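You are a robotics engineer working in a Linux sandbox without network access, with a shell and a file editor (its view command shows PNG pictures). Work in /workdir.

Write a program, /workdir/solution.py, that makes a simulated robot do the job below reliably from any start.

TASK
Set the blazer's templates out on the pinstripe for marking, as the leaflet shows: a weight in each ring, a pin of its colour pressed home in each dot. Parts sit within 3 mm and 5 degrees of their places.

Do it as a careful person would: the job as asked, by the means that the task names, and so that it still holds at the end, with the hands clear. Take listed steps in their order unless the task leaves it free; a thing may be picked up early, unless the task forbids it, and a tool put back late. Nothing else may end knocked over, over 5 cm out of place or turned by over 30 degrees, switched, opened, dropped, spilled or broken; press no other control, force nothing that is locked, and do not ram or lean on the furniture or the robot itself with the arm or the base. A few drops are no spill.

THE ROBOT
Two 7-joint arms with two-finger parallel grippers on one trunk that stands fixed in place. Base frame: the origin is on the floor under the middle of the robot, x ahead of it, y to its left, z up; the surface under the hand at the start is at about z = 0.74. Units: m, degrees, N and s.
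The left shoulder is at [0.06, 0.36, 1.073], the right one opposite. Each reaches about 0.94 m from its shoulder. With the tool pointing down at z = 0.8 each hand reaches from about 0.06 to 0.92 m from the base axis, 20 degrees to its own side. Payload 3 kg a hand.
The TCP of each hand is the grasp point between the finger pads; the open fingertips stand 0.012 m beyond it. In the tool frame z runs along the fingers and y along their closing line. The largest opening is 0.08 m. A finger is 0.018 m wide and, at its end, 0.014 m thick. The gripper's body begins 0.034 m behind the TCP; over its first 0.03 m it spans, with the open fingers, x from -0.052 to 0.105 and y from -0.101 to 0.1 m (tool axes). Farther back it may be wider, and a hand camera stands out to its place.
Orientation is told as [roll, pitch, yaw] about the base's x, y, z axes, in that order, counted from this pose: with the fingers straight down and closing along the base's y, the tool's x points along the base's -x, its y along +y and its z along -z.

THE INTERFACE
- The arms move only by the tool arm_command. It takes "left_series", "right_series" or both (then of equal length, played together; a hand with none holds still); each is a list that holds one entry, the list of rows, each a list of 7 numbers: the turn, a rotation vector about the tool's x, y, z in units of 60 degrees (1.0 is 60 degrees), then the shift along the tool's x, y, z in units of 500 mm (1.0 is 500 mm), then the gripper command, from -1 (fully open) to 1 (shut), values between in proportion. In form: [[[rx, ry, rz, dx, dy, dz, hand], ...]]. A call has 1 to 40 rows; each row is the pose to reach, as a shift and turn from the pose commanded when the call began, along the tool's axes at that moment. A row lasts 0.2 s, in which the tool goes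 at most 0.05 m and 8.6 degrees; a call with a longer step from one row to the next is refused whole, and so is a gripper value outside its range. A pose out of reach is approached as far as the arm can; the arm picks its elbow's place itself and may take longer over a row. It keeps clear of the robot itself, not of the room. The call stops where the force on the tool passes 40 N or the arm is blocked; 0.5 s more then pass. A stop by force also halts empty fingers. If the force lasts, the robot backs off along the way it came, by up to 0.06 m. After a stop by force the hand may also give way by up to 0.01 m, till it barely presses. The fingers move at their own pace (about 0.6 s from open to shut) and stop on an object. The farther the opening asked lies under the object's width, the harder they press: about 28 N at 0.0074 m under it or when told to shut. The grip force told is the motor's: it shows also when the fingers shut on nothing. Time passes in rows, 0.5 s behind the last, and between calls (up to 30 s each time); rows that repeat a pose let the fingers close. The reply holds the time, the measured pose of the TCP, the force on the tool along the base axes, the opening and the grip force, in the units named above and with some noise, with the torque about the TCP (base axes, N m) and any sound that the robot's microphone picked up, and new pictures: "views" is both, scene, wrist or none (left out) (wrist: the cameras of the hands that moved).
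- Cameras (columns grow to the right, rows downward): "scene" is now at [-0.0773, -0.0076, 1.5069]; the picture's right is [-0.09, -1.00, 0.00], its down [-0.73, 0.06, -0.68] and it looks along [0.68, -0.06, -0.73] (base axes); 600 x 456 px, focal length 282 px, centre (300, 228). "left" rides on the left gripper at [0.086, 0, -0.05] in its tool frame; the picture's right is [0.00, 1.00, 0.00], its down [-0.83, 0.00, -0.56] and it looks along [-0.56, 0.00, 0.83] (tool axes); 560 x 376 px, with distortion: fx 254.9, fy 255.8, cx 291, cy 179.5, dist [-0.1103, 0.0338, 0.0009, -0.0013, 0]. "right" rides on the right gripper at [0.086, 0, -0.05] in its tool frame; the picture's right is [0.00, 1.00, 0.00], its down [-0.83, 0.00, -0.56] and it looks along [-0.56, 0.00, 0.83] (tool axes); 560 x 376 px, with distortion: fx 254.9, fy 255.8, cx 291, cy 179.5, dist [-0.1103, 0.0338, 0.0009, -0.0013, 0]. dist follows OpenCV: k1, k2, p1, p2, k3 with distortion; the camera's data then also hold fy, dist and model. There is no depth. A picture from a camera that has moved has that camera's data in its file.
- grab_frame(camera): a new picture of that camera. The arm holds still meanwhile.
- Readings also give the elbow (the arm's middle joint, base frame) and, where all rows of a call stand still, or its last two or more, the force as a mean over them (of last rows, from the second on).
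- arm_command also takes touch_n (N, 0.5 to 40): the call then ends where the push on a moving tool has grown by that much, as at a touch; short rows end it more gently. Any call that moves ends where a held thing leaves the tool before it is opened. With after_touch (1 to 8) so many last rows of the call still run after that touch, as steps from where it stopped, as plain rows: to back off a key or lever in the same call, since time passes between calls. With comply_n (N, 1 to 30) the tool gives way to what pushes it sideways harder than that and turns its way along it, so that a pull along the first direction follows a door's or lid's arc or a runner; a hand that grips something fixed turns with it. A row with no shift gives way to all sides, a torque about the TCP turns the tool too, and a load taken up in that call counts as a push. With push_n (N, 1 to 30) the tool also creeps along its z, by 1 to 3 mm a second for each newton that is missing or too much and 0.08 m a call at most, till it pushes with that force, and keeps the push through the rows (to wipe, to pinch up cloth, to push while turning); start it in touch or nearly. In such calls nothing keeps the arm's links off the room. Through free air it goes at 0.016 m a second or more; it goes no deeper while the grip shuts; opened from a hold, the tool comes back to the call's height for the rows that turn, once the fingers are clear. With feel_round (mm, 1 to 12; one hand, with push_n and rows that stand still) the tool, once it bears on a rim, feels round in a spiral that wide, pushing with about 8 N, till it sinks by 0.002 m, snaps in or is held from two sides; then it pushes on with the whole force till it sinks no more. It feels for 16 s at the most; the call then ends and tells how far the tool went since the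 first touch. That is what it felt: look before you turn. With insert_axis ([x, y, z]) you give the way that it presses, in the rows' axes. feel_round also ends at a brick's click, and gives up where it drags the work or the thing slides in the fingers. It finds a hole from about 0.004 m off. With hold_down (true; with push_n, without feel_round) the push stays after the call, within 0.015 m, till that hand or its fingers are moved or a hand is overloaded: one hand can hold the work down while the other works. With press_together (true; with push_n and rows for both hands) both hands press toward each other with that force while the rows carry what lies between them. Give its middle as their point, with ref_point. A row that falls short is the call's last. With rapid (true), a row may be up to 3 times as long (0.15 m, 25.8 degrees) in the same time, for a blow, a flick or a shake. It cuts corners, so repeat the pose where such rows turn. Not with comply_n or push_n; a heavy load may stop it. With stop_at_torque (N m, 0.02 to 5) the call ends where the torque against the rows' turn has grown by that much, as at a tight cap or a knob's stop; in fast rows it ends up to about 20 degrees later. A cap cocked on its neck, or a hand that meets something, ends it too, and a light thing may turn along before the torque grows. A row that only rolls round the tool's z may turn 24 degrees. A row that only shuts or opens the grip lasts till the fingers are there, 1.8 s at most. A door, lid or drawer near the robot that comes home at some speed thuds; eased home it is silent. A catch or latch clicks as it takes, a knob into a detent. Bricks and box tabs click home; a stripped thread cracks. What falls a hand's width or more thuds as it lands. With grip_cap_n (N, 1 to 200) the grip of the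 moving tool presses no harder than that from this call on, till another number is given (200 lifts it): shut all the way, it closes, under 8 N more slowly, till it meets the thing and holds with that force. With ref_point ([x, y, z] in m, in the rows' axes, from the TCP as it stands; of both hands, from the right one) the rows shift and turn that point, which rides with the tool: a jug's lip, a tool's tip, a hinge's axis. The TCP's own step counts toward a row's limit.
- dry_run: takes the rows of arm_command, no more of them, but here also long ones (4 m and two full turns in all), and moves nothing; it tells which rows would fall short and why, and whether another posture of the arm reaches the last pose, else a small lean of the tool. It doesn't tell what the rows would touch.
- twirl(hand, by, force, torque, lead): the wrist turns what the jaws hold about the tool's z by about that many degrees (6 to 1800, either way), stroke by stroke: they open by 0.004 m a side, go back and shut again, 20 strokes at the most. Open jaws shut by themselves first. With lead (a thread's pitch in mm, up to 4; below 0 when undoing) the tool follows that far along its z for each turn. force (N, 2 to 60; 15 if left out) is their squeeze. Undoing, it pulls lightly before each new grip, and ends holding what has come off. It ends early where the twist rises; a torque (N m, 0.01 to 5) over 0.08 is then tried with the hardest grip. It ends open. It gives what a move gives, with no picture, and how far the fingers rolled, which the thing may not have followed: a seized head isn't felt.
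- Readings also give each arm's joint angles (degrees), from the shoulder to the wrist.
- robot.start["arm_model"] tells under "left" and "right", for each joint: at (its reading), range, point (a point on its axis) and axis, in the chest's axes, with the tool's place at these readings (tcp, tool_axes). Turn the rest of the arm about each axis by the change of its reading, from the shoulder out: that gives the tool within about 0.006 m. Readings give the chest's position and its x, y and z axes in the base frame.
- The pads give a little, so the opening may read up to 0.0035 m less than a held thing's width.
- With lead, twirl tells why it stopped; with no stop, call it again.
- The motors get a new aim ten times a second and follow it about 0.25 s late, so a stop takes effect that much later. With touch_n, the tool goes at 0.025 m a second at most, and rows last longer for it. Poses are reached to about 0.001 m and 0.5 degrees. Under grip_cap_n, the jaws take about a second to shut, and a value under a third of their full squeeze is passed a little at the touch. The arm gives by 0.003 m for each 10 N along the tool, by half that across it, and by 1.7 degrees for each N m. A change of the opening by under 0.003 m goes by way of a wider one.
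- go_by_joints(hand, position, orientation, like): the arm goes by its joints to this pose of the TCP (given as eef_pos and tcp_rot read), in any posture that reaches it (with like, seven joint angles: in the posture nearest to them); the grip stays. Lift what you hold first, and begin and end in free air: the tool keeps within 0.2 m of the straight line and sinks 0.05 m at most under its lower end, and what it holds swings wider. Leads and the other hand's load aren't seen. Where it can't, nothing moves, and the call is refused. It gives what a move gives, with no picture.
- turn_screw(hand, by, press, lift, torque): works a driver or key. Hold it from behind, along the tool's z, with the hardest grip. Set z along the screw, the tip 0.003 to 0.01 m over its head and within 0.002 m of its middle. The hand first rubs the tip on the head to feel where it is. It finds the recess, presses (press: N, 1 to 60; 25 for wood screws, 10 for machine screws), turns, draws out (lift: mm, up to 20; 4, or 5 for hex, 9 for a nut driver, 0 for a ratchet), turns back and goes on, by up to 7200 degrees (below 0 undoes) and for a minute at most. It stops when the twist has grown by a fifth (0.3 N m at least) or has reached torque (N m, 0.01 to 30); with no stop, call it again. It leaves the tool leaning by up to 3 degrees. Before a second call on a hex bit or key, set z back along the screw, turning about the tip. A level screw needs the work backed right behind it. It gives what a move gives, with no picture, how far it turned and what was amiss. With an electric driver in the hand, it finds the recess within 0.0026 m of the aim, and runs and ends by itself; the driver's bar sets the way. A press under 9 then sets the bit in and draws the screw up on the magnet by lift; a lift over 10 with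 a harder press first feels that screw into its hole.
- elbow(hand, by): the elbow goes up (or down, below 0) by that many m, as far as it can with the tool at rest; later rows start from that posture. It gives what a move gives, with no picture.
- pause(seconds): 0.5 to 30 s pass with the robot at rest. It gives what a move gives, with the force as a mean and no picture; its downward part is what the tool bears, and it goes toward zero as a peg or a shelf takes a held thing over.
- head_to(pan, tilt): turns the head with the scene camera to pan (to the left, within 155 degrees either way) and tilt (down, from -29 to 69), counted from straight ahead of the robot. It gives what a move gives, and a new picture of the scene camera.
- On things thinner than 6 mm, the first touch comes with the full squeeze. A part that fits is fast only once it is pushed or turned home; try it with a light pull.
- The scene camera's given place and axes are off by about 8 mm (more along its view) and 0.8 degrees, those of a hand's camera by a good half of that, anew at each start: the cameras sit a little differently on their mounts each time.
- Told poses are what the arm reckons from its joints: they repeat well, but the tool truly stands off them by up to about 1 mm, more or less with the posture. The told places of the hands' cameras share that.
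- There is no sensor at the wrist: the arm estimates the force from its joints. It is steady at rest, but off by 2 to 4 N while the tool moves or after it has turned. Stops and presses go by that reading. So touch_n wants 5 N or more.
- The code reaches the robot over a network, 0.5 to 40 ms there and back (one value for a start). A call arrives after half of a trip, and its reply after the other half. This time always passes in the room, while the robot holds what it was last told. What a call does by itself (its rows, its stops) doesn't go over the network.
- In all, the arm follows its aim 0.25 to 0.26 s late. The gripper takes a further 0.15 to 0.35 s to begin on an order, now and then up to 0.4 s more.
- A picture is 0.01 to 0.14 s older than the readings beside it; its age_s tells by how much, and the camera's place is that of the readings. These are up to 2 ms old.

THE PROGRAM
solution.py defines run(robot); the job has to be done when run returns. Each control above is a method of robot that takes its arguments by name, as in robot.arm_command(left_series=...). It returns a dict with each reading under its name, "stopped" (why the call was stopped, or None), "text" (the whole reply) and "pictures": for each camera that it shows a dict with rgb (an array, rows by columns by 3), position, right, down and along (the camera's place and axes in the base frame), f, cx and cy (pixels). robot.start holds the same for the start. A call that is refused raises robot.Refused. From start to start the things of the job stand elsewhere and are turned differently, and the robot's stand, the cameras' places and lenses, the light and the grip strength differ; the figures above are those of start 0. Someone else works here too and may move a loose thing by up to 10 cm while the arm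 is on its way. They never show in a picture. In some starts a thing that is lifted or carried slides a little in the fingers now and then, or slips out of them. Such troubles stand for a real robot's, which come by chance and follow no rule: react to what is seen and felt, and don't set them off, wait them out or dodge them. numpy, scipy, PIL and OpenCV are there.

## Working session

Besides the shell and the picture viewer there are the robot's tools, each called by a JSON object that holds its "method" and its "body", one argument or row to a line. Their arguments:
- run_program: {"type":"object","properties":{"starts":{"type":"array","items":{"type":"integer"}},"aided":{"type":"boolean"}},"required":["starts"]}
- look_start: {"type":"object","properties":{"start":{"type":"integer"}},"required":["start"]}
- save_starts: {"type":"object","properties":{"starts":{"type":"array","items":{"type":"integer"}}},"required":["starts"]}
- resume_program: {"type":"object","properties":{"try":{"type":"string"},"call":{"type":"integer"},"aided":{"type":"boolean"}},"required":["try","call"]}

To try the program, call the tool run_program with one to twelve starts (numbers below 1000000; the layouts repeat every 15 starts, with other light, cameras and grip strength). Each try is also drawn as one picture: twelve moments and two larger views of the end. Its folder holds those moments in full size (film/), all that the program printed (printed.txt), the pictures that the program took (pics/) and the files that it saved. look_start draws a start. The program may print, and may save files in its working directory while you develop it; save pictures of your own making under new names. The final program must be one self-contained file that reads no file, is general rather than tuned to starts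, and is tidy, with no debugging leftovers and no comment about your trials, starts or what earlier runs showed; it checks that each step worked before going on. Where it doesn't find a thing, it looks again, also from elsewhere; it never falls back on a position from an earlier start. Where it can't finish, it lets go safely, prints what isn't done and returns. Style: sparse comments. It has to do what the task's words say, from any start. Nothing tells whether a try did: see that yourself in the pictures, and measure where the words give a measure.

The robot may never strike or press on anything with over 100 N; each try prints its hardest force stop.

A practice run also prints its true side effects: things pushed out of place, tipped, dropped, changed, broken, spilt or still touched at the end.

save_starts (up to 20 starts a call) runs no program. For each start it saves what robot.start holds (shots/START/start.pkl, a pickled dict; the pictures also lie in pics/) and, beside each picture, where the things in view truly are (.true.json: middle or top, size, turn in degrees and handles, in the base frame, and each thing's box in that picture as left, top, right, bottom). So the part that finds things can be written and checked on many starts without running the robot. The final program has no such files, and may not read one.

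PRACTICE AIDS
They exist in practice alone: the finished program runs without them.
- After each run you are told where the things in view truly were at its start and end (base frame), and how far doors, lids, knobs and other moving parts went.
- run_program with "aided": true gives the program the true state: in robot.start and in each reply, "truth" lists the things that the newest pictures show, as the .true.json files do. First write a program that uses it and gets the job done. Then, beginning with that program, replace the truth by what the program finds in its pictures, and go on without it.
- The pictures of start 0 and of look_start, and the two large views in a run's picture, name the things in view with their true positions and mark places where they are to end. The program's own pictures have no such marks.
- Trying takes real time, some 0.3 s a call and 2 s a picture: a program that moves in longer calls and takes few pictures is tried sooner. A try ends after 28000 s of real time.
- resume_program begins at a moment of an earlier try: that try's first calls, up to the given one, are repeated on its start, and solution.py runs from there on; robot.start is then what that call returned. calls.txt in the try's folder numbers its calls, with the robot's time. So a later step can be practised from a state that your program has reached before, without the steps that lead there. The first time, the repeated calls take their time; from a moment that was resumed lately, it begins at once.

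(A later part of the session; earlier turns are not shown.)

```bash
cd /workdir && cat src/p6.py
```

```text
# ---------------------------------------------------------------- getting to know the table

def camera_pose(arm, position, yaw, pitch):
    axes = tool_axes(yaw, pitch)
    return frame(position - axes @ arm.mount[:3, 3], axes)


def balance(arm, colours):
    grey = np.median(colours, 0) + 1.0
    arm.gain = (grey.mean() / grey).astype(np.float32)


def study_board(arm):
    """Finds the board and calibrates the arm's camera on it; gives the board's pose and the pictures."""
    told_mount = arm.mount
    for x, y in ((0.5, 0.05), (0.45, 0.25), (0.4, -0.05), (0.6, 0.15)):
        arm.mount = told_mount
        arm.swing_to(camera_pose(arm, np.array([x, arm.side * y, 1.04]), 0, 18))
        views = [arm.look()]
        colours = views[0].raw[:240].reshape(-1, 3)
        balance(arm, colours[colours.min(1) >= np.percentile(colours.min(1), 88)])
        board = find_board(views[0])
        if board is None:
            continue
        for dx, dy, dz, yaw, pitch in ((0, 0.08, 0.085, -45, 0), (-0.05, -0.05, 0.09, 10, -15), (0, 0.04, 0.11, 90, 0),
                                       (-0.02, 0.02, 0.11, 170, 0), (-0.02, 0, 0.12, 170, 30)):
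            arm.swing_to(frame(board[:3, 3] + [dx, arm.side * dy, dz], tool_axes(-arm.side * yaw, pitch)))
            views.append(arm.look())
        board, share = calibrate(arm, views, board)
        if share > 0.75:
            cloth = apply(board, plan_of(0, BOARD_HALF - 0.02, 0.01).reshape(-1, 3))
            spots = [(view, view.project(cloth)) for view in views]
            balance(arm, np.vstack([np.transpose([sample(plane, pixels[sample(view.open, pixels) > 0.99])
                                                  for plane in view.smooth]) for view, pixels in spots]))
            arm.swing_to(arm.home)
            return board, views
    raise Setback('the pinstripe was not found')


# ---------------------------------------------------------------- the job

PATIENCE = 7


@dataclass(eq=False)
class Step:
    label: str
    name: str
    goal: np.ndarray
    thing: Thing = None  # what has been seen to sit there
    failures: int = 0


def leaflet_stages(scene):
    """The leaflet's order: the back templates, the front ones, the pins, the weights."""
    def on(name, point):
        return scene.place_of(name) @ frame([*point, SHEET])

    sheets = [Step(f'{name} template', name, scene.place_of(name)) for name in PATTERNS]
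    pins = [Step(f'{pattern.colour} pin in the {name}', pattern.colour, on(name, dot))
            for name, pattern in sorted(PATTERNS.items(), key=lambda item: item[1].colour) for dot in pattern.dots]
    weights = [Step(f'weight on the {name}', 'weight', on(name, pattern.ring)) for name, pattern in PATTERNS.items()]
    return [sheets[:2], sheets[2:], pins, weights]


def squared(hold):
    """Closing fingers centre a round part and turn its axis into their plane."""
    axis = hold[:3, 2]
    if abs(axis[1]) < 0.8:
        hold = frame(axes=turn(swing(axis, unit(axis * [1, 0, 1])))) @ hold
        hold[1, 3] = 0
    return hold


class Job(Mover):
    def __init__(self, robot):
        super().__init__([Arm(robot, 'right'), Arm(robot, 'left')], None)
        self.stages, self.steps, self.doubt = [], [], 0
        self.chance = np.random.default_rng(0)

    def whim(self):
        """A random cost that grows with a step's failures, so that a retry takes another way."""
        return self.doubt * self.chance.random()

    # -------- looking

    def get_ready(self):
        for arm in self.arms:
            arm.swing_to(arm.home)
        boards, views = zip(*(study_board(arm) for arm in self.arms))
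        mean = np.mean(boards, 0)
        for arm, board in zip(self.arms, boards):
            arm.offset = mean[:3, 3] - board[:3, 3]
            arm.aim = shifted(arm.aim, arm.offset)
        self.scene = Scene(frame(mean[:3, 3], euler(yaw=heading(mean[:3, 0]))))
        self.stages = leaflet_stages(self.scene)
        self.steps = [step for stage in self.stages for step in stage]
        overview = self.survey()
        self.scene.find_furniture(overview + [views[0][0], views[1][0]])
        self.scene.find_things(overview + views[0] + views[1])
        for arm in self.arms:
            arm.home[:2, 3] = 0.41, np.clip(arm.side * 0.5, self.scene.low[1] + 0.19, self.scene.high[1] - 0.12)
        show(self.scene)  #DBG

    def survey(self, scatter=0.0):
        views = []
        places = [(0.17, 0.11, 170, 34), (0.04, 0.33, 0, 10), (-0.13, 0.35, 0, 20), (-0.28, 0.15, 0, 20)]
        for arm in self.arms:
            self.take_turn(arm)
            for dx, dy, yaw, pitch in [(-0.1, 0.05, 0, 18)] * (scatter > 0) + places:
                eye = self.scene.board.position + [dx, arm.side * dy, 0.28]
                stray = at_height(scatter * self.chance.uniform(-1, 1, 2), 0)
                pose = camera_pose(arm, eye + stray, -arm.side * yaw, pitch)
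                for inward in (0, 0.04, 0.08):
                    nearer = shifted(pose, inward * unit(at_height(arm.home[:3, 3] * [1, 0.5, 1] - eye, 0)))
                    if self.room([nearer], OPEN)[0] > 0.02 and self.way_to(arm, nearer, OPEN):
                        self.go(arm, nearer, OPEN)
                        views.append(arm.look())
                        break
        return views

    def look_round(self):
        """Forgets the loose things and finds them anew."""
        views = self.survey(0.035 + 0.015 * self.doubt)
        self.scene.things = [step.thing for step in self.steps if step.thing]
        self.scene.find_things(views)
        show(self.scene)  #DBG

    def loose(self):
        return [thing for thing in self.scene.things if all(step.thing is not thing for step in self.steps)]

    def nearer_arm(self, thing):
        return min(self.arms, key=lambda arm: length(arm.chain.points[0] - thing.position) + 0.08 * arm.at_home)

    def find_again(self, arm, thing):
        """Finds a thing that may have rolled a little."""
        views = self.look_at(arm, thing, 1 if isinstance(thing, Pin) else 2)
        count = len(self.scene.named(thing.name))
        self.scene.things.remove(thing)
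        self.scene.find_things(views)
        if len(self.scene.named(thing.name)) < count:
            raise Setback(f'the {thing.label} is not where it was left')

    def study(self, thing):
        """Takes a close look, and finds the thing anew if it does not lie as it seemed to."""
        views = self.look_at(self.nearer_arm(thing), thing, 2 + (self.doubt > 0 or isinstance(thing, Weight)))
        share = self.scene.refit(thing, views)
        dbg('study', share, told(thing))  #DBG
        if share < 0.7 or isinstance(thing, Weight):
            self.scene.things.remove(thing)
            known = list(self.scene.things)
            self.scene.find_things(views)
            found = [other for other in self.scene.named(thing.name)
                     if other not in known and length(other.middle - thing.middle) < 0.05]
            if found:
                thing.pose = found[0].pose
                self.scene.things.remove(found[0])
            elif share < 0.55:
                raise Setback(f'the {thing.label} is no longer where it was')
            self.scene.things.append(thing)
        if isinstance(thing, Pin):
            thing.sure = self.scene.find_needle(thing, views) > 0.3
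        dbg('needle', getattr(thing, 'needle', None), told(thing))  #DBG

    def sits(self, step, thing, views):
        """Whether the pictures show the thing in the step's place."""
        sheet, pin, seen = isinstance(thing, Template), isinstance(thing, Pin), copy(thing)
        spread = [0.01, 0.01, 0.003, 0.05, 0.05, 0.1] if sheet else [0.003, 0.003, 0.004, 0, 0, 0] if pin else None
        share = fit(seen, views, self.scene.obstacles(thing), spread, (5 if pin else 7, 4, 2, 2))
        miss = inverse(step.goal) @ seen.pose
        dbg('sits', step.label, len(views), 'share %.2f' % share, miss[:3, 3] * 1e3, 'tilt %.1f yaw %.1f' % (tilt(miss), heading(miss[:3, 0]) * sheet), told(seen))  #DBG
        if share < 0.55:
            return False
        thing.pose = seen.pose
        return (length(miss[:2, 3]) < (0.003 if pin else 0.002) and -0.004 < miss[2, 3] < 0.0025
                and not (sheet and max(tilt(miss), abs(heading(miss[:3, 0]))) > 2))

    def review(self):
        """Looks over what has been done, and reopens the steps whose part is not in its place."""
        pinned = any(isinstance(step.thing, Pin) for step in self.steps)
        views = []
        for step in self.steps:
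            thing = step.thing
            if thing and not (pinned and isinstance(thing, Template)):
                near = self.scene.best_views(views, thing.position, 3)
                if len(near) < 2 or not self.sits(step, copy(thing), near):
                    fresh = self.look_at(self.nearer_arm(thing), thing, 3)
                    views += fresh
                    if not self.sits(step, thing, fresh):
                        step.thing = None
                        step.failures += 1

    # -------- taking and putting down

    def goals_at(self, step):
        yaws = [0] if step.name in PATTERNS else range(0, 360, 15)
        return [(0, step.goal @ frame(axes=euler(yaw=yaw))) for yaw in yaws]

    def goals_aside(self, thing, hold):
        """Free places in front of the board that both hands reach. A pin is laid down there, a weight righted."""
        attitudes, wanted = [(0, np.eye(3))], 90 * isinstance(thing, Pin)
        if wanted or not thing.standing:
            leans = {pitch: tool_axes(0, pitch) @ hold[:3, :3] for pitch in (0, *PITCHES)}
            attitudes = [(abs(tilt(axes) - wanted) / 6 + abs(pitch) / 30, axes) for pitch, axes in leans.items()]
        goals = []
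        for cost, axes in sorted(attitudes, key=lambda attitude: attitude[0])[:3]:
            hand = frame(axes=axes) @ inverse(hold)
            depth = min((thing.body @ axes[2]).min(), apply(hand, finger_points(0.04))[:, 2].min() - 0.001)
            lengthwise = heading(axes[:, 1 if isinstance(thing, Template) else 2])
            for ahead, y, yaw in product((0.18, 0.22, 0.26), np.linspace(-0.18, 0.18, 7), range(0, 360, 30)):
                spot = np.array([self.scene.board.position[0] - ahead, y, self.scene.table - depth])
                goal = frame(spot, euler(yaw=yaw - lengthwise) @ axes)
                room = self.scene.room(apply(goal, thing.body), [thing], 0.07).min()
                if room > 0.015 and spot[0] > self.scene.low[0] + thing.size:
                    goals.append((cost + 10 * ahead + 8 * abs(y) + abs(wrap(2 * yaw)) / 90 - 60 * room, goal))
        return goals

    def choose_goal(self, arm, thing, hold, goals, start, joints):
        """The best of the poses to which the arm can bring the thing, or None."""
        options = [Grasp(arm, goal @ inverse(hold), 0.03, cost) for cost, goal in goals]
        for option in options:
            option.cost += 0.4 * length(turn_of(start[:3, :3].T @ option.pose[:3, :3])) + self.whim()
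        options = [option for option in options if arm.chain.may_reach(option.pose)]
        for option in islice(self.best_first(options, thing), 24):
            above = shifted(option.pose, HOVER * UP)
            way = self.route(arm, start, joints, above, 0.015, apply(hold, thing.body), [thing])
            posture = way and self.follow(arm, way[2], above, option.pose)
            if posture is not None and arm.chain.slack(posture) > 8:
                return option.pose @ hold
        return None

    def can_pin(self, arm, pin, step):
        hold = frame(0.026 * UP, DOWNWARD)
        return self.choose_goal(arm, pin, hold, self.goals_at(step), arm.aim, arm.joints) is not None

    def approach(self, grasp, thing):
        """The arm's posture above the grasp, or None if it can't get there and down."""
        above = shifted(grasp.pose, APPROACH * thing.way_out)
        if self.room(segment(above, grasp.pose, 0.008), grasp.width, but=[thing]).min() < 0:
            return None
        way = self.way_to(grasp.arm, above, grasp.width)
        return way[2] if way and self.follow(grasp.arm, way[2], above, grasp.pose) is not None else None

    def choose_grasp(self, thing, step):
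        """The best grasp that leads on to the step's place or, failing that, to a place aside; or None."""
        flat_pin = isinstance(thing, Pin) and not thing.standing
        grasps = [Grasp(arm, *found) for found in grasps_for(thing)
                  for arm in self.arms if arm.chain.may_reach(found[0])]
        givers = [arm for arm in self.arms
                  if step and (not flat_pin or thing.sure and self.can_pin(self.other(arm), thing, step))]
        grasps = ([grasp for grasp in grasps if grasp.ready and grasp.arm in givers]
                  + [replace(grasp, ready=False, cost=grasp.cost + 3) for grasp in grasps])
        for grasp in grasps:
            turning = length(turn_of(grasp.arm.aim[:3, :3].T @ grasp.pose[:3, :3]))
            stretch = length(grasp.arm.chain.points[0] - thing.position)
            grasp.cost += 0.15 * turning + 2 * stretch + self.whim()
        for grasp in islice(self.best_first(grasps, thing), 500):
            posture = self.approach(grasp, thing)
            if posture is None:
                continue
            above, hold = shifted(grasp.pose, APPROACH * thing.way_out), inverse(grasp.pose) @ thing.pose
            if not grasp.ready or flat_pin or self.choose_goal(
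                    grasp.arm, thing, hold, self.goals_at(step), above, posture) is not None:
                dbg('grasp', thing.name, grasp.arm.name, 'cost %.1f room %.1f w %.0f yaw %.0f lean %.0f' % (grasp.cost, grasp.room * 1e3, grasp.width * 1e3, heading(-grasp.pose[:3, 0]), 180 - tilt(grasp.pose)), grasp.ready, '' if grasp.felt else 'NEEDLE')  #DBG
                return grasp
        return None

    def choose_rake(self, pin):
        """The best stroke that pushes a pin toward a place where a hand can take it."""
        def awkwardness(spot):
            around = spot + np.vstack([rim(radius, radius / 2 - 0.012, 36)[0] for radius in (0.025, 0.045, 0.1)])
            stretch = min(length(arm.chain.points[0] - spot) for arm in self.arms)
            return 60 * max(stretch, 0.8) - 500 * self.scene.room(around, [pin]).clip(0).mean()

        options = []
        for yaw in range(0, 360, 30):
            direction = euler(yaw=heading(pin.pose[:3, 2]) + yaw)[:, 0]
            swept = apply(pin.pose, pin.body) + np.linspace(0.01, 0.04, 4)[:, None, None] * direction
            gain = awkwardness(pin.middle) - awkwardness(pin.middle + 0.04 * direction)
            if gain > -0.2 and self.scene.room(swept, [pin]).min() > -0.005:
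                options += [Grasp(arm, pose, 0.001, cost - gain + self.whim(), stroke=0.043 * direction)
                            for pose, cost in strokes(pin, direction) for arm in self.arms if arm.chain.may_reach(pose)]
        for option in islice(self.best_first(options, pin), 500):
< truncated lines 284-301 >
...       arm.nudge(0.03 * UP)
        self.find_again(arm, pin)

    def lower(self, arm, pose):
        """Goes gently to the pose till it touches something, making up for the arm's lag; gives the way left."""
        near = shifted(pose, 0.014 * unit(arm.aim[:3, 3] - pose[:3, 3]))
        stopped = arm.line(near, 0.005, touch_n=9)
        if not stopped:
            lag = 0.7 * (near - arm.pose)[:3, 3]
            stopped = arm.play(segment(shifted(near, lag), shifted(pose, lag), 0.002), touch_n=9)
        return length(arm.pose[:3, 3] - pose[:3, 3]) if stopped else 0.0

    def pick(self, thing, step=None):
        """Takes the thing up and gives the grasp, or None if there is no room for one."""
        if isinstance(thing, Pin) or thing.tilted or self.doubt:
            self.study(thing)
            self.park(*self.arms)
        for _ in range(3):
            grasp = self.choose_grasp(thing, step)
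            if grasp is None:
                return None
            arm, seen = grasp.arm, copy(thing)
            self.take_turn(arm)
            self.go(arm, shifted(grasp.pose, APPROACH * thing.way_out), max(grasp.width, 0.045))
            view = arm.look()
            share = fit(seen, [view], self.scene.obstacles(thing), thing.sliding, (7, 4, 2))
            moved = at_height(seen.position - thing.position, 0)
            dbg('hover', 'share %.2f' % share, moved * 1e3, told(seen))  #DBG
            if share < 0.55:
                if not thing.shows_in(view, self.scene.obstacles(thing)):
                    raise Setback(f'the {thing.label} is no longer where it was')
                break
            thing.pose = seen.pose
            if length(moved) < 0.0025:
                grasp.pose = shifted(grasp.pose, moved)
                break
        else:
            raise Setback(f'the {thing.label} keeps moving')
        arm.grip(grasp.width)
        left = self.lower(arm, grasp.pose)
        if left > 0.0025:
            raise Setback(f'the fingers met something beside the {thing.label}')
        if left:
            arm.nudge(0.001 * UP)
        if arm.grip(0, grasp.force):
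            arm.nudge(0.001 * UP)
            arm.grip(0, grasp.force)
        dbg('gripped', arm.opening, arm.force, (arm.pose - grasp.pose)[:3, 3] * 1e3)  #DBG
        arm.feels_hold = grasp.felt
        if arm.shut_on_nothing:
            raise Setback(f'the fingers missed the {thing.label}')
        arm.held, arm.hold = thing, squared(inverse(arm.pose) @ thing.pose)
        self.scene.things.remove(thing)
        free = shifted(arm.aim, 0.016 * thing.way_out)
        if arm.play(segment(arm.aim, free, 0.003) + segment(free, shifted(free, 0.02 * UP), 0.01)):
            raise Setback(f'the {thing.label} did not come up')
        if grasp.ready:
            arm.grip(0)
        self.check_hold(arm)
        return grasp

    def check_hold(self, arm):
        if arm.shut_on_nothing:
            raise Setback(f'the {arm.held.label} slipped out')

    def measure_hold(self, arm):
        """Looks how the thing sits in the fingers."""
        view, thing = arm.look(), arm.held
        self.check_hold(arm)
        thing.pose = view.tool @ arm.hold
        share = fit(thing, [view], self.scene.named(*PATTERNS), thing.in_hand, (12, 6, 3, 2))
        hold = inverse(view.tool) @ thing.pose
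        if isinstance(thing, Pin):  # one picture tells little of so small a thing's distance
            ray = unit(hold[:3, 3] - arm.mount[:3, 3])
            hold = shifted(hold, -ray * (ray @ (hold - arm.hold)[:3, 3]))
        dbg('in hand', thing.name, 'share %.2f' % share, arm.hold[:3, 3] * 1e3, hold[:3, 3] * 1e3, 'turn', np.degrees(turn_of((hold @ inverse(arm.hold))[:3, :3])), told(thing, view.tool @ hold))  #DBG
        if share > 0.45:
            arm.hold = hold
        return share > 0.45

    def bring(self, arm, goals):
        """Carries the thing to just above the best of the goals, and gives that goal."""
        self.take_turn(arm)
        goal = self.choose_goal(arm, arm.held, arm.hold, goals, arm.aim, arm.joints)
        if goal is None:
            raise Setback(f'the {arm.held.label} cannot be brought there')
        self.go(arm, shifted(goal @ inverse(arm.hold), HOVER * UP))
        return goal

    def release(self, arm, place):
        thing, arm.held = arm.held, None
        thing.pose = place
        arm.grip(min(arm.opening + 0.014, OPEN))
        arm.nudge(0.04 * UP, 0.008)
        self.scene.things.append(thing)

    def put_aside(self, arm):
        thing = arm.held
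        goal = self.bring(arm, self.goals_aside(thing, arm.hold))
        self.lower(arm, goal @ inverse(arm.hold))
        self.release(arm, goal)
        if isinstance(thing, Pin):
            thing.pose = lying(at_height(thing.middle, self.scene.table + PIN_RADIUS), heading(-thing.pose[:3, 2]))
        if tilt(thing.pose) > 2:
            self.find_again(arm, thing)

    def lay(self, arm, step):
        """Sets a template on its pegs or a weight in its ring."""
        goal = self.bring(arm, self.goals_at(step))
        sheet = isinstance(arm.held, Template)
        for _ in range(6):
            if not self.measure_hold(arm) and sheet:
                break
            above = shifted(goal @ inverse(arm.hold), HOVER * UP)
            change = length(apply(above, arm.load) - apply(arm.aim, arm.load)).max()
            arm.line(above, 0.005)
            if change < 0.005:
                left = self.lower(arm, goal @ inverse(arm.hold))
                dbg('laid', left, arm.force, (arm.pose[:3, 3] - (goal @ inverse(arm.hold))[:3, 3]) * 1e3)  #DBG
                if left < 0.003:
                    self.release(arm, goal)
                    return
                arm.line(above, 0.005)
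        raise Setback(f'the {step.label} would not go down')

    # -------- pins

    def hand_over(self, giver):
        """The other hand takes the pin by the top of its head."""
        taker, pin = self.other(giver), giver.held
        giver.hold = frame(giver.hold[:3, 3], euler(pitch=-90))
        hold = frame((HEAD + FINGERTIP - 0.011) * UP, euler(roll=180))
        self.park(taker)
        for height, y in product((0.06, 0.085, 0.11, 0.15), (0, 0.06, -0.06)):
            offer = frame([self.scene.board.position[0] - 0.165, y, self.scene.table + height],
                          euler(pitch=20) @ tool_axes(-giver.side * 90, -45))
            meeting = offer @ giver.hold @ inverse(hold)
            if self.room([offer, meeting], 0.03).min() > 0.012 and self.way_to(giver, offer):
                break
        self.go(giver, offer)
        self.go(taker, meeting @ frame(-0.13 * UP), 0.034)
        taker.line(meeting @ frame(-0.025 * UP), 0.025)
        views = [giver.look(), taker.look()]
        self.check_hold(giver)
        pin.pose = views[0].tool @ giver.hold
        share = fit(pin, views, spread=[0.002, 0.001, 0.002, 0.03, 0.03, 0], reaches=(7, 4, 2))
        dbg('offer', 'share %.2f' % share, giver.hold[:3, 3] * 1e3, (inverse(views[0].tool) @ pin.pose)[:3, 3] * 1e3, np.degrees(turn_of((inverse(views[0].tool) @ pin.pose @ inverse(giver.hold))[:3, :3])), told(pin))  #DBG
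        if share > 0.5:
            giver.hold = squared(inverse(views[0].tool) @ pin.pose)
        elif self.doubt < 2:
            raise Setback('the pin has slid in the fingers')
        if self.lower(taker, giver.pose @ giver.hold @ inverse(hold)) > 0.003:
            raise Setback('the hands met')
        taker.grip(0)
        dbg('taken', taker.opening, taker.force)  #DBG
        taker.feels_hold = True
        if taker.shut_on_nothing:
            raise Setback('the second hand missed the pin')
        giver.held, taker.held, taker.hold = None, pin, squared(inverse(taker.pose) @ giver.pose @ giver.hold)
        giver.grip(0.034)
        giver.line(giver.aim @ frame(-0.12 * UP), 0.02)
        self.check_hold(taker)
        return taker

    def push(self, arm, home):
        """Pushes the pin down by small steps till it bears hard; tells whether it snapped home."""
        arm.line(shifted(home, (NEEDLE + 0.005) * UP), 0.004)
        unloaded, snapped = arm.force[2], False
        for height in np.arange(NEEDLE - 0.003, -0.016, -0.0025):
            stopped = arm.line(shifted(home, height * UP), 0.002)
            left = arm.pose[2, 3] - home[2, 3]
            snapped |= 'snap' in arm.reading['text']
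            _S.setdefault('push', []).append('%.0f:%.0f' % (left * 1e3, arm.force[2] - unloaded))  #DBG
            if stopped or arm.force[2] - unloaded > (7 if left > 0.0085 else 16):
                break
        dbg('push', ' '.join(_S.pop('push')), (arm.pose - home)[:2, 3] * 1e3, arm.force)  #DBG
        return snapped

    def press_in(self, arm, step):
        goal = self.bring(arm, self.goals_at(step))
        for dx, dy in ((0, 0), (0.003, 0), (-0.003, 0), (0, 0.003), (0, -0.003)):
            self.measure_hold(arm)
            home = goal @ inverse(arm.hold) @ frame([dx, dy, 0])
            if self.push(arm, home):
                arm.line(shifted(arm.pose, -0.002 * UP), 0.004)
                self.release(arm, goal)
                return
            arm.line(shifted(home, HOVER * UP), 0.004)
        raise Setback(f'the {step.label} would not snap home')

    # -------- the steps

    def first_to_move(self, step, thing):
        """The thing itself, unless a loose thing lies in the step's place or on top of it."""
        there = copy(thing)
        there.pose = step.goal
        for other in self.loose():
            footprint = at_height(apply(other.pose, other.body), there.position[2] + 0.001)
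            if other is not thing and there.distance(footprint).min() < 0.004:
                return self.uppermost(other)
        return self.uppermost(thing)

    def uppermost(self, thing, below=()):
        for other in self.loose() if isinstance(thing, Template) else ():
            if other is not thing and other not in below and thing.lies_under(other):
                return self.uppermost(other, [*below, thing])
        return thing

    def make_room(self, thing):
        """Takes a close neighbour away from a thing that is hemmed in, or pushes a pin out of its corner."""
        gaps = {other: other.distance(thing.position + 0.006 * UP) for other in self.loose() if other is not thing}
        for other in sorted(gaps, key=gaps.get):
            grasp = self.pick(other) if gaps[other] < 0.04 * (1 + min(self.doubt, 2)) else None
            if grasp:
                self.put_aside(grasp.arm)
                return
        if not isinstance(thing, Pin) or thing.standing:
            raise Setback(f'no hand can get at the {thing.label}')
        self.rake(thing)

    def attempt(self, step):
        """Takes one thing a stage nearer to finishing the step."""
        things = [thing for thing in self.loose() if thing.name == step.name]
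        if not things:
            raise Setback(f'nothing was found for the {step.label}')
        handy = np.array([step.goal[:3, 3], self.scene.board.position - [0.18, 0, 0]])
        thing = min(things, key=lambda each: length(handy - each.position).min() + 0.05 * self.whim())
        there = not isinstance(thing, Pin) and length(thing.position - step.goal[:3, 3]) < 0.002
        if there and self.sits(step, thing, self.look_at(self.nearer_arm(thing), thing, 3)):
            step.thing = thing
            return
        self.park(*self.arms)
        first = self.first_to_move(step, thing)
        grasp = self.pick(first, step if first is thing else None)
        if grasp is None:
            self.make_room(first)
            return
        arm = grasp.arm
        if not grasp.ready:
            self.put_aside(arm)
            return
        if isinstance(thing, Pin):
            arm = arm if thing.standing else self.hand_over(arm)
            self.press_in(arm, step)
        else:
            self.lay(arm, step)
        if not any(self.sits(step, thing, self.look_at(arm, thing, count)) for count in (2, 4)):
            raise Setback(f'the {step.label} does not sit right')
        step.thing = thing

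    def recover(self):
        """Brings both hands clear and empty."""
        for arm in sorted(self.arms, key=lambda each: each.held is not None):
            if arm.shut_on_nothing:
                arm.held = None
            if not arm.held:
                arm.grip(min(max(arm.width, arm.opening + 0.01 * (arm.width == 0)), OPEN))
            if length(arm.aim[:3, 3] - self.other(arm).aim[:3, 3]) < 0.12:
                arm.line(arm.aim @ frame(-0.11 * UP), 0.02)
            arm.nudge(max(self.scene.table + 0.08 - arm.aim[2, 3], 0) * UP)
        for arm in self.arms:
            if arm.held:
                self.put_aside(arm)

    def let_go(self):
        """The last resort: sets down what is held right where it is."""
        for arm in self.arms:
            if arm.held and not arm.shut_on_nothing:
                self.lower(arm, frame(at_height(arm.aim[:3, 3], self.scene.table), arm.aim[:3, :3]))
                self.release(arm, arm.pose @ arm.hold)
            arm.held = None

    def start_afresh(self):
        for clear_up in (self.recover, self.recover, self.let_go):
            try:
                clear_up()
                self.look_round()
                return
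            except Setback as setback:
                say(f'While clearing up: {setback}.')

    def finish(self, stage):
        """Works till the stage, and all before it, is seen to be done; tells whether it is."""
        due = self.steps[:self.steps.index(stage[-1]) + 1]
        for _ in range(12 * len(stage) + 12):
            step = min((step for step in due if not step.thing), key=lambda step: step.failures, default=None)
            if step and step.failures >= PATIENCE:
                return False
            self.doubt = step.failures if step else 0
            dbg('=====', step.label if step else 'review')  #DBG
            try:
                if step:
                    self.attempt(step)
                else:
                    self.review()
                    if all(step.thing for step in due):
                        return True
                    self.look_round()
            except Setback as setback:
                say(f'Setback: {setback}.')
                if step:
                    step.failures += 1
                self.start_afresh()
        return False

    def work(self):
        try:
            self.get_ready()
            for stage in self.stages:
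                if not self.finish(stage):
                    break
            self.let_go()
            self.park(*self.arms)
        except Setback as setback:
            print(f'Stopped: {setback}.')
        missing = [step.label for step in self.steps if not step.thing] if self.steps else ['the whole job']
        print('Not done: ' + ', '.join(missing) + '.' if missing else 'All templates, pins and weights are in place.')


def run(robot):
    Job(robot).work()
```

```bash
cd /workdir && cat src/p5.py
```

```text
# ---------------------------------------------------------------- grasps

def shell(low, high, step):
    """Points on the sides and the leading face of a box."""
    points = grid(*(np.linspace(a, b, int(np.ceil((b - a) / step)) + 1) for a, b in zip(low, high))).reshape(-1, 3)
    return points[np.isclose(points, high).any(1) | np.isclose(points, low)[:, :2].any(1)]


def shut_fingers():
    points = []
    for finger in finger_sections(1e-6):
        for level in (0, 0.2, 0.4, 0.6, 0.8, 1, 1.33, 1.67, 2, 3):
            corners = finger[int(level)] + (finger[min(int(level) + 1, 3)] - finger[int(level)]) * (level % 1)
            for part in np.arange(0, 1, 0.2 if level < 0.5 else 0.5):
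                points.append(corners + (np.roll(corners, 1, 0) - corners) * part)
        points.append(0.4 * finger[0] + 0.6 * finger[0].mean(0))
    return np.vstack(points)


SHUT_FINGERS = shut_fingers()
HAND = np.vstack([shell((-0.022, -0.102, -0.05), (0.022, 0.102, -0.034), 0.018),
                  shell((-0.032, -0.103, -0.105), (0.032, 0.103, -0.07), 0.035),
                  shell((-0.052, -0.016, -0.084), (-0.02, 0.016, -0.046), 0.02),
                  shell((0.05, -0.017, -0.072), (0.106, 0.017, -0.032), 0.02)]
                 + [rim(0.048, z, 10)[0] for z in (-0.11, -0.15, -0.2)])
PAD_HALF, OPEN, HOVER, APPROACH = 0.009, 0.08, 0.02, 0.045
PITCHES = (10, -10, 20, -18, -26, 30, 40, 48)


def finger_points(width):
    return SHUT_FINGERS + np.sign(SHUT_FINGERS) * [0, 0.5, 0] * np.asarray(width)[..., None, None]


@dataclass
class Grasp:
    arm: Arm
    pose: np.ndarray
    width: float
    cost: float
    ready: bool = True  # whether the thing can go on to its place as this grasp holds it
    force: float = 200
    felt: bool = True  # whether the part between the fingers is thick enough to show in the opening
    stroke: np.ndarray = None  # for shut fingers that push instead of taking hold


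def drop_of_fingers(axes, width):
    """How far the lowest corner of the fingers lies under the TCP."""
    return abs(axes[2]) @ [PAD_HALF, width / 2 + 0.014, FINGERTIP]


def knob_grasps(thing):
    foot = frame(thing.position, turn(swing(UP, thing.pose[:3, 2])))
    foot = foot @ frame((DISC if isinstance(thing, Weight) else SHEET) * UP)
    for yaw, pitch, width, lift in product(range(-180, 180, 10), (0, *PITCHES), (0.04, 0.026), (0.003, 0.0105)):
        axes = tool_axes(yaw, pitch)
        pose = foot @ frame((lift + drop_of_fingers(axes, width)) * UP - 0.004 * at_height(axes[:, 2], 0), axes)
        yield pose, width, abs(pitch) / 8 + (180 - tilt(pose)) / 24 + (width < 0.03) + 5 * (lift > 0.005)


def rim_grasps(weight):
    """Across the disc of a weight that has tipped over, so that pitching the hand rights it."""
    middle = apply(weight.pose, DISC / 2 * UP)
    for about, skew, pitch, lift in product((0, 180), range(-30, 31, 10), (0, *PITCHES), (0, 0.004, 0.008)):
        axes = tool_axes(heading(weight.pose[:3, 2]) + about + skew, pitch)
        left = min(tilt(tool_axes(0, other) @ axes.T @ weight.pose[:3, :3]) for other in PITCHES)
        cost = abs(skew) / 10 + abs(pitch) / 30 + lift / 0.004 + left / 15 + 10 * ramp(left, 50, 70)
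        yield frame(middle - lift * axes[:, 2], axes), 2 * WEIGHT_RADIUS + 0.014, cost, False


def standing_grasps(pin):
    for yaw, width, stand_off in product(range(-180, 180, 10), (0.028, 0.02), (0.021, 0.025)):
        axes = turn(swing(UP, pin.pose[:3, 2])) @ tool_axes(yaw)
        yield frame(apply(pin.pose, stand_off * UP), axes), width, (width < 0.025) + 2 * (stand_off > 0.022)


def lying_grasps(pin):
    """Across the head, from end to end or by the needle.

    Only a square hold by the head's foot leaves room for the other hand.
    """
    ground, slope = pin.middle[2] - PIN_RADIUS, abs(tilt(pin.pose) - 90)
    head = np.vstack([rim(PIN_RADIUS, z, 4)[0][1::2] for z in np.linspace(0, HEAD, 9)])
    outline = apply(pin.pose, np.vstack([head, np.outer(np.linspace(0, -NEEDLE, 5), UP)]))
    leans = [(0, 0)] + list(product(PITCHES, (0, 5, -5)))
    for skew, (pitch, roll) in product(range(-180, 180, 6), leans):
        axes = tool_axes(heading(pin.pose[:3, 2]) + skew, pitch, roll)
        off_square = abs(wrap(2 * skew)) / 2
        local = (outline - pin.middle) @ axes
        rims, needle = local[:len(head)].reshape(-1, 2, 3), local[len(head):]
        holds, askew = [], min((off_square / 17) ** 2, 5) + 8 * ramp(off_square, 50, 70)
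        if off_square > 55 and slope < 25:
            ends = np.array([[needle[-1], rims[-1, abs(rims[-1, :, 1] - needle[-1, 1]).argmax()]]])
            holds += [('ends', ends, ends[0, :, 0].mean() + shift, 3.5 + ((90 - off_square) / 10) ** 2)
                      for shift in np.linspace(-0.006, 0.006, 7)]
        if off_square < 70:
            holds += [('head', rims[1:-1], 0.008 * side, askew + abs(side)) for side in np.linspace(-1, 1, 5)]
        if off_square < 55 and slope < 12:
            beside_head = np.sign(needle[-1, 0]) * (abs(rims[0, :, 0]).max() + PAD_HALF + 0.0025)
            holds += [('foot', rims[1:-1], needle[0, 0], askew), ('needle', needle[1:-1, None], beside_head, askew + 9)]
        for (part, contacts, shift, cost), gap, lift in product(holds, (0.006, 0.0025), (0.0013, 0.004)):
            between = local[abs(local[:, 0] - shift) < PAD_HALF + 0.002, 1]
            if not len(between):
                continue
            width = np.ptp(between) + 2 * gap
            tcp = np.array([shift, (between.min() + between.max()) / 2, 0])
            tcp[2] = (ground + lift + drop_of_fingers(axes, width) - pin.middle[2] - axes[2] @ tcp) / axes[2, 2]
            on_pads = contacts - tcp
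            margin = np.minimum(PAD_HALF - abs(on_pads[..., 0]), FINGERTIP - on_pads[..., 2]).min(1).max()
            ready = part == 'foot' and abs(skew) <= 6 and pitch == 0 and lift < 0.002
            if margin > 0.001:
                cost += abs(pitch) / 15 + abs(roll) / 5 + 1.2 * (gap < 0.003) + 8 * ramp(-margin, -0.0045, 0) ** 2
                cost += 1.5 * (part == 'foot' and not ready)
                force = 6 if part == 'ends' else 10
                yield frame(pin.middle + axes @ tcp, axes), width, cost, ready, force, part != 'needle'


def grasps_for(thing):
    if isinstance(thing, Pin):
        return standing_grasps(thing) if thing.standing else lying_grasps(thing)
    return rim_grasps(thing) if isinstance(thing, Weight) and not thing.standing else knob_grasps(thing)


def strokes(pin, direction):
    """Poses from which the side of the shut fingers pushes the pin in that direction, each with its cost."""
    backs = np.outer(np.arange(0.01, 0.06, 0.001), -direction)
    for skew, pitch, lift in product(range(-180, 180, 10), (0, *PITCHES), (0.002, 0.007)):
        axes = tool_axes(heading(direction) + skew, pitch)
        fingers = SHUT_FINGERS @ axes.T
        tips = fingers[fingers[:, 2] < fingers[:, 2].min() + 0.008]
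        over = pin.middle - at_height(tips.mean(0), tips[:, 2].min() + PIN_RADIUS - lift)
        clear = pin.distance(over + backs[:, None] + fingers).min(1) > 0.003
        yield frame(over + backs[clear.argmax()], axes), abs(pitch) / 30 + abs(wrap(4 * skew)) / 90 + (lift > 0.005)


# ---------------------------------------------------------------- moving about

class Mover:
    """Plans and runs moves that keep clear of the scene and of the other arm."""

    def __init__(self, arms, scene):
        self.arms, self.scene = arms, scene

    def other(self, arm):
        return self.arms[arm is self.arms[0]]

    def room(self, poses, width, load=None, but=()):
        """The clearance of the hand, and of the points it carries, at each pose."""
        poses = np.array(poses)
        body = apply_each(poses, HAND)
        room = self.scene.room(body, but).min(1)
        room = np.maximum(room - 0.004, (room + 0.004) / 10)  # the body's margin is given up only at need
        room = np.minimum(room, body[..., 2].min(1) - self.scene.table - 0.004)
        for points in [finger_points(width)] + [load] * (load is not None):
            room = np.minimum(room, self.scene.room(apply_each(poses, points), but).min(1))
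        return room

    def links_clear(self, arm, postures):
        """Whether the links keep off the furniture and the other arm, or at least come no nearer."""
        other = self.other(arm)
        balls = np.array([arm.chain.balls(posture) for posture in postures])
        rooms = (self.scene.room(balls[:, :LINK_BALLS], self.scene.things, 0.1).min(1) - LINK_RADIUS,
                 length(balls[:, :, None] - other.chain.balls(other.joints)).min((1, 2)) - ARMS_APART)
        return all(room.min() >= min(0, room[0] - 0.004) for room in rooms)

    def follow(self, arm, joints, start, end):
        """The posture after a straight line, or None if the arm can't go there."""
        postures = arm.chain.follow(joints, segment(start, end, 0.02))
        return postures[-1] if postures and self.links_clear(arm, postures) else None

    def can_swing(self, arm, stops, width, load, but):
        """Whether the way is clear while the joints turn evenly from each posture to the next."""
        legs = [np.linspace(start, end, 3 + int((abs(end - start) * [30, 30, 20, 30, 12, 12, 8]).max()))
                for start, end in zip(stops, stops[1:])]
        paths = [np.array([arm.chain.forward(posture)[0] for posture in leg]) for leg in legs]
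        for path in paths:
            way = path[:, :3, 3] - path[0, :3, 3]
            if length(np.cross(way, unit(way[-1]))).max() > 0.15 or way[:, 2].min() < min(0, way[-1, 2]) - 0.02:
                return False
        poses = np.vstack(paths)
        room, places = self.room(poses, width, load, but), poses[:, :3, 3]
        near_ends = np.minimum(*(room[end] - 0.002 + 0.1 * length(places - places[end]) for end in (0, -1)))
        needed = np.minimum(near_ends, 0.015 if load is None else 0.011)
        return (room >= needed).all() and self.links_clear(arm, np.vstack(legs))

    def route(self, arm, start, joints, goal, width, load=None, but=()):
        """The way up, across and down to the goal, or None. A load is kept low.

        Gives the pose to rise to, the postures on the way across and the posture at the goal.
        """
        def lifted(pose, height):
            lowest = apply(pose, finger_points(width) if load is None else load)[:, 2].min()
            return shifted(pose, max(self.scene.table + height - lowest, 0) * UP)

        if arm.chain.posture(goal) is None:
            return None
        needed = min(0.01, self.room([start, goal], width, load, but).min() - 0.001)
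        heights, leeway = ((0.068, 0.11, 0.19), 0.11) if load is None else ((0.038, 0.058, 0.075, 0.11, 0.19), 0.02)
        for detour, height in product((0, 1, 2), heights):
            first, last = lifted(start, height), lifted(goal, height)
            open_air = at_height(self.scene.board.position + [-0.08, arm.side * 0.1, 0], max(first[2, 3], last[2, 3]))
            stops = [frame(open_air, pose[:3, :3]) for pose in (start, goal)[2 - detour:]] + [last]
            postures = [self.follow(arm, joints, start, first)] + [arm.chain.posture(stop) for stop in stops]
            lines = segment(start, first, 0.012) + segment(last, goal, 0.012)
            if any(posture is None for posture in postures) or self.room(lines, width, load, but).min() < needed:
                continue
            across = [stop for pair in zip(postures, postures[1:]) for stop in arm.chain.legs(*pair, leeway)]
            end = self.follow(arm, postures[-1], last, goal)
            if end is not None and self.can_swing(arm, postures[:1] + across, width, load, but):
                return first, across, end
        return None

    def way_to(self, arm, goal, width=0.0):
        return self.route(arm, arm.aim, arm.joints, goal, width or max(arm.width, arm.opening), arm.load)

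    def straight(self, arm, pose):
        if not np.allclose(arm.aim, pose, atol=0.004):
            arm.insist(arm.line(pose, 0.025))

    def go(self, arm, goal, width=0.0):
        way = self.way_to(arm, goal, width)
        if way is None:
            raise Setback(f'the {arm.name} arm finds no clear way')
        arm.width = width or arm.width
        self.straight(arm, way[0])
        arm.travel(way[1])
        self.straight(arm, goal)

    def park(self, *arms):
        for arm in arms:
            if not arm.at_home:
                other = self.other(arm)
                if not other.at_home and not self.way_to(arm, arm.home):
                    self.go(other, other.home)
                self.go(arm, arm.home)

    def take_turn(self, arm):
        self.park(self.other(arm))

    def viewpoints(self, arm, thing):
        """Hand poses that show the thing, each with its worth and the direction from the thing."""
        points = apply(thing.pose, thing.body)
        points = at_height(points, 0) + np.maximum(points[:, 2:], points[:, 2].mean() + 0.003) * UP
        middle, obstacles = points.mean(0), self.scene.obstacles(thing)
        distances = (0.19, 0.25, 0.32) if isinstance(thing, Template) else (0.15, 0.19, 0.25, 0.32)
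        for yaw, pitch, distance in product(range(-180, 180, 30), (40, 25, 10, -5), distances):
            axes = tool_axes(yaw, pitch)
            direction = -axes @ arm.mount[:3, :3] @ unit(np.array([0, -0.1, 1]))
            eye = middle + distance * direction
            pose = frame(eye - axes @ arm.mount[:3, 3], axes)
            if arm.chain.may_reach(pose):
                oblique = thing.tilted and not isinstance(thing, Template)
                slope = -abs(direction[2] - 0.8) if oblique else direction[2]
                turning = length(turn_of(arm.aim[:3, :3].T @ axes))
                worth = 3 * in_sight(points, eye, obstacles).mean() + 3 * slope - 7 * distance - 0.25 * turning
                yield worth, direction, pose

    def look_at(self, arm, thing, count):
        """Pictures of the thing from well apart."""
        self.take_turn(arm)
        options = sorted(self.viewpoints(arm, thing), key=lambda option: -option[0])
        views, used = [], []
        for _, direction, pose in options:
            if len(views) < count and all(direction @ other < 0.88 for other in used):
                if self.room([pose], OPEN)[0] > 0.015 and self.way_to(arm, pose, OPEN):
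                    self.go(arm, pose, OPEN)
                    views.append(arm.look())
                    used.append(direction)
        if not views:
            raise Setback('there is no place to look from')
        return views

    def best_first(self, grasps, thing):
        """The grasps that have room, the most promising first."""
        grasps, waiting = sorted(grasps, key=lambda grasp: grasp.cost), []
        for first in range(0, len(grasps), 60):
            batch, rest = grasps[first:first + 60], grasps[first + 60:]
            poses, widths = [grasp.pose for grasp in batch], [grasp.width for grasp in batch]
            for grasp, room in zip(batch, self.room(poses, widths, but=[thing])):
                if room > 0:
                    grasp.cost += np.interp(room, (0, 0.001, 0.002, 0.004, 0.015), (16, 5, 2.6, 0.7, 0))
                    grasp.room = room  #DBG
                    waiting.append(grasp)
            waiting.sort(key=lambda grasp: -grasp.cost)
            while waiting and (not rest or waiting[-1].cost <= rest[0].cost):
                yield waiting.pop()
```

```bash
cd /workdir && sed -n 1,262p src/p2.py
```

```text
# ---------------------------------------------------------------- arms

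class Chain:
    """An arm's kinematics, to foresee the postures that a path leads through."""

    def __init__(self, model, chest, side):
        self.side = side
        self.zero = np.radians(model['at'])
        self.low, self.high = np.radians(model['range']).T
        self.points = apply(chest, model['point'])
        self.axes = unit(np.array(model['axis']) @ chest[:3, :3].T)
        axes = Rotation.from_matrix(np.transpose(model['tool_axes'])).as_matrix()
        self.tool = chest @ frame(model['tcp'], axes)

    def forward(self, joints):
        axes, shift = np.eye(3), np.zeros(3)
        points, directions = np.empty((7, 3)), np.empty((7, 3))
        for i, angle in enumerate(joints - self.zero):
            points[i], directions[i] = axes @ self.points[i] + shift, axes @ self.axes[i]
            axes = axes @ turn(self.axes[i] * angle)
            shift = points[i] - axes @ self.points[i]
        return frame(shift, axes) @ self.tool, points, directions

    def slack(self, joints):
        """Degrees left to the nearest joint stop or to a stretched elbow."""
        return np.degrees(min((joints - self.low).min(), (self.high - joints).min(), joints[3] - np.radians(36)))

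    def miss(self, joints, pose):
        """The tool's way to the pose, and how each joint moves the tool."""
        now, points, directions = self.forward(joints)
        error = np.r_[pose[:3, 3] - now[:3, 3], cv2.Rodrigues(pose[:3, :3] @ now[:3, :3].T)[0][:, 0]]
        return error, np.hstack([np.cross(directions, now[:3, 3] - points), directions]).T

    def follow(self, joints, poses):
        """The postures that rows of these poses lead through, or None where the arm can't keep to them."""
        least, postures = min(3.0, self.slack(joints) - 2), [joints]
        for pose in poses:
            for _ in range(8):
                error, jacobian = self.miss(joints, pose)
                if length(error) < 3e-4:
                    break
                joints = joints + jacobian.T @ np.linalg.solve(jacobian @ jacobian.T + 1e-6 * np.eye(6), error)
            else:
                return None
            if self.slack(joints) < least or abs(joints - postures[-1]).max() > 0.4:
                return None
            postures.append(joints)
        return postures

    def posture(self, pose, slack=6):
        """The joint angles that reach the pose with the elbow up, or None."""
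        if not self.may_reach(pose):
            return None
        wrist = pose[:3, 3] - 0.207 * pose[:3, 2] - self.points[0]
        joints = np.radians([-self.side * heading(wrist), 30, 0, 105, 0, 45, -45])
        now, _, directions = self.forward(joints)
        joints[6] += turn_of(turn(swing(pose[:3, 2], now[:3, 2])) @ pose[:3, :3] @ now[:3, :3].T) @ directions[6]
        ease = np.array([1, 1, 0.05, 1, 0.3, 1, 1])
        for _ in range(25):
            error, jacobian = self.miss(joints, pose)
            step = -0.7 * joints * [0, 0, 1, 0, 1, 0, 0]
            step += ease * (jacobian.T @ np.linalg.solve(jacobian * ease @ jacobian.T + 1e-6 * np.eye(6),
                                                         error - jacobian @ step))
            if length(error) < 3e-4 and length(step) < 0.01:
                return joints if self.slack(joints) > slack else None
            joints = joints + step / max(1, 2 * abs(step).max())
        return None

    def legs(self, start, end, leeway, depth=3):
        """Postures to pass through so that the tool keeps near the straight line."""
        first, middle, last = (self.forward(joints)[0] for joints in np.linspace(start, end, 3))
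        bow = (middle - (first + last) / 2)[:3, 3]
        between = self.posture(shifted(middle, -bow)) if depth and max(length(bow), -6 * bow[2]) > leeway else None
        if between is None:
            return [end]
        return self.legs(start, between, leeway, depth - 1) + self.legs(between, end, leeway, depth - 1)

    def stretches(self, postures, step):
        """The way through the postures in short stretches, each with one posture a row."""
        dense = np.vstack([np.linspace(*pair, 9) for pair in zip(postures, postures[1:])])
        poses = [self.forward(joints)[0] for joints in dense]
        rows = np.cumsum([0] + [rows_between(*pair, step) for pair in zip(poses, poses[1:])])
        ends = np.linspace(0, rows[-1], 2 + int(np.ptp(dense, axis=0).max() / 1.2))
        for first, last in zip(ends, ends[1:]):
            reached = first + (last - first) * eased(last - first)
            yield np.transpose([np.interp(reached, rows, joint) for joint in dense.T])

    def may_reach(self, pose):
        behind = pose[:3, 3] - 0.207 * pose[:3, 2] - self.points[0]
        along = behind @ pose[:3, 2]
        return np.hypot(along, length(behind - along * pose[:3, 2]) - 0.088) < 0.715

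    def balls(self, joints):
        """Centres of balls of LINK_RADIUS that cover the elbow, forearm and wrist, then the hand."""
        tool, points, directions = self.forward(joints)
        elbow, wrist, bulge = points[3], points[4], -self.side * 0.075 * directions[5]
        return np.array([elbow + 0.065 * directions[3], elbow - 0.065 * directions[3],
                         wrist + self.side * 0.36 * directions[4], wrist + self.side * 0.24 * directions[4],
                         wrist + self.side * 0.12 * directions[4] + 0.7 * bulge, wrist + bulge, wrist,
                         *apply(tool, [(0, 0, -0.24), (0, 0, -0.16), (0, 0.06, -0.07), (0, -0.06, -0.07),
                                       (0.06, 0, -0.05), (0, 0, -0.035)])])


LINK_RADIUS, LINK_BALLS, ARMS_APART = 0.062, 8, 0.135


class Arm:
    """One arm with its camera. Poses are the told ones plus an offset that makes both arms agree."""

    def __init__(self, robot, name):
        self.robot, self.name, self.reading = robot, name, robot.start
        self.side = 1 if name == 'left' else -1
        self.chain = Chain(robot.start['arm_model'][name], frame(robot.start['chest position']), self.side)
        self.offset = np.zeros(3)
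        self.aim = self.pose
        self.width = self.opening
        picture = robot.start['pictures'][name]
        axes = Rotation.from_matrix(np.c_[picture['right'], picture['down'], picture['along']]).as_matrix()
        self.mount = inverse(self.pose) @ frame(picture['position'], axes)
        self.gain = np.ones(3, np.float32)
        self.home = frame([0.43, self.side * 0.36, 1.0], tool_axes())
        self.held, self.hold, self.feels_hold = None, None, True

    @property
    def pose(self):
        roll, pitch, yaw = self.reading[self.name + '_tcp_rot']
        return frame(self.reading[self.name + '_eef_pos'] + self.offset, tool_axes(yaw, pitch, roll))

    @property
    def joints(self):
        return np.radians(self.reading[self.name + '_joint angles'])

    @property
    def opening(self):
        return self.reading[self.name + '_opening']

    @property
    def shut_on_nothing(self):
        return self.feels_hold and self.opening < 0.007

    @property
    def at_home(self):
        return np.allclose(self.aim, self.home, atol=0.015)

    @property
    def load(self):
        return apply(self.hold, self.held.body) if self.held else None

    @property
    def force(self):
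        return np.array(self.reading[self.name + '_contact_force'])

    def play(self, poses, rest=0, **options):
        """Runs through the poses; returns why the arm stopped early, or None."""
        poses = list(poses) + [poses[-1]] * rest
        grip = float(np.clip(1 - self.width / 0.04, -1, 1))
        for first in range(0, len(poses), 40):
            part = poses[first:first + 40]
            steps = [inverse(self.aim) @ pose for pose in part]
            rows = [np.r_[np.degrees(turn_of(s[:3, :3])) / 60, s[:3, 3] / 0.5, grip].tolist() for s in steps]
            try:
                self.reading = self.robot.arm_command(**{self.name + '_series': [rows]}, **options)
            except self.robot.Refused as refusal:
                raise Setback(f'a move was refused: {refusal}') from refusal
            trouble = self.reading['stopped']
            if not trouble and 'out of reach' in self.reading['text']:
                miss = inverse(part[-1]) @ self.pose
                if length(miss[:3, 3]) > 0.003 or length(turn_of(miss[:3, :3])) > 0.02:
                    trouble = 'out of reach'
            if trouble:
                self.aim = self.pose
                return trouble
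            self.aim = part[-1]
            jlog('R', self, self.aim, self.joints)  #DBG
        return None

    def line(self, pose, step=0.04, rest=0, **options):
        return self.play(segment(self.aim, pose, step), rest, **options)

    def nudge(self, by, step=0.01, rest=0, **options):
        return self.line(shifted(self.aim, by), step, rest, **options)

    def grip(self, width, force=200):
        self.width = width
        return self.play([self.aim], grip_cap_n=force)

    def insist(self, trouble):
        if trouble:
            raise Setback(f'the {self.name} arm was stopped: {trouble}')

    def by_joints(self, posture):
        """Tells whether the robot took the move."""
        pose = self.chain.forward(posture)[0]
        try:
            self.reading = self.robot.go_by_joints(
                hand=self.name, position=(pose[:3, 3] - self.offset).tolist(), like=np.degrees(posture).tolist(),
                orientation=Rotation.from_matrix(pose[:3, :3] @ DOWNWARD).as_euler('xyz', degrees=True).tolist())
        except self.robot.Refused:
            dbg('   >> REFUSED', self.name, pose[:3, 3], np.degrees(self.joints).round(), np.degrees(posture).round())  #DBG
            return False
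        self.aim = self.pose if self.reading['stopped'] else pose
        jlog('J', self, pose, posture)  #DBG
        self.insist(self.reading['stopped'])
        return True

    def travel(self, postures):
        """Goes through free air by way of the postures. A load is carried slowly, by rows."""
        while postures and not self.held and self.by_joints(postures[0]):
            postures = postures[1:]
        if postures:
            step = 0.018 if isinstance(self.held, Pin) else 0.028
            for stretch in self.chain.stretches([self.joints, *postures], step):
                self.insist(self.play([self.chain.forward(joints)[0] for joints in stretch]))
                if abs(self.joints - stretch[-1]).max() > 0.12:
                    self.by_joints(stretch[-1])

    def swing_to(self, pose):
        posture = self.chain.posture(pose)
        if posture is None:
            raise Setback(f'a pose is beyond the {self.name} arm')
        self.travel([posture])

    def look(self):
        self.play([self.aim], views='wrist')
        pictures = self.reading['pictures']
        if self.name not in pictures:
            pictures = self.robot.grab_frame(camera=self.name)['pictures']
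        return View(self, pictures[self.name])


# ---------------------------------------------------------------- pictures

def finger_sections(width):
    """Corners of each finger's cross sections, from the tip to the root, in the tool frame."""
    levels = [(FINGERTIP, 0.009, 0.0, 0.014), (-0.008, 0.009, 0.0, 0.016),
              (-0.024, 0.0105, 0.012, 0.030), (-0.036, 0.0105, 0.012, 0.031)]
    return np.array([[[(sx * half, side * (width / 2 + y), z) for sx, y in ((-1, a), (1, a), (1, b), (-1, b))]
                      for z, half, a, b in levels] for side in (-1, 1)])


def ramp(values, low, high):
    return np.clip((values - low) / (high - low), 0, 1)


def blur(image, sigma):
    return cv2.GaussianBlur(image, (0, 0), sigma)


def sample(image, pixels):
    flat = np.moveaxis(pixels[..., ::-1], -1, 0).reshape(2, -1)
    return ndimage.map_coordinates(image, flat, order=1).reshape(pixels.shape[:-1])


def layer(method):
    """An image that is worked out from a view and kept for the last few views."""
    return property(lru_cache(maxsize=5)(method))


class View:
    """A picture from a hand's camera. Its colours are scaled so that the cloth is grey."""

    def __init__(self, arm, picture):
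```

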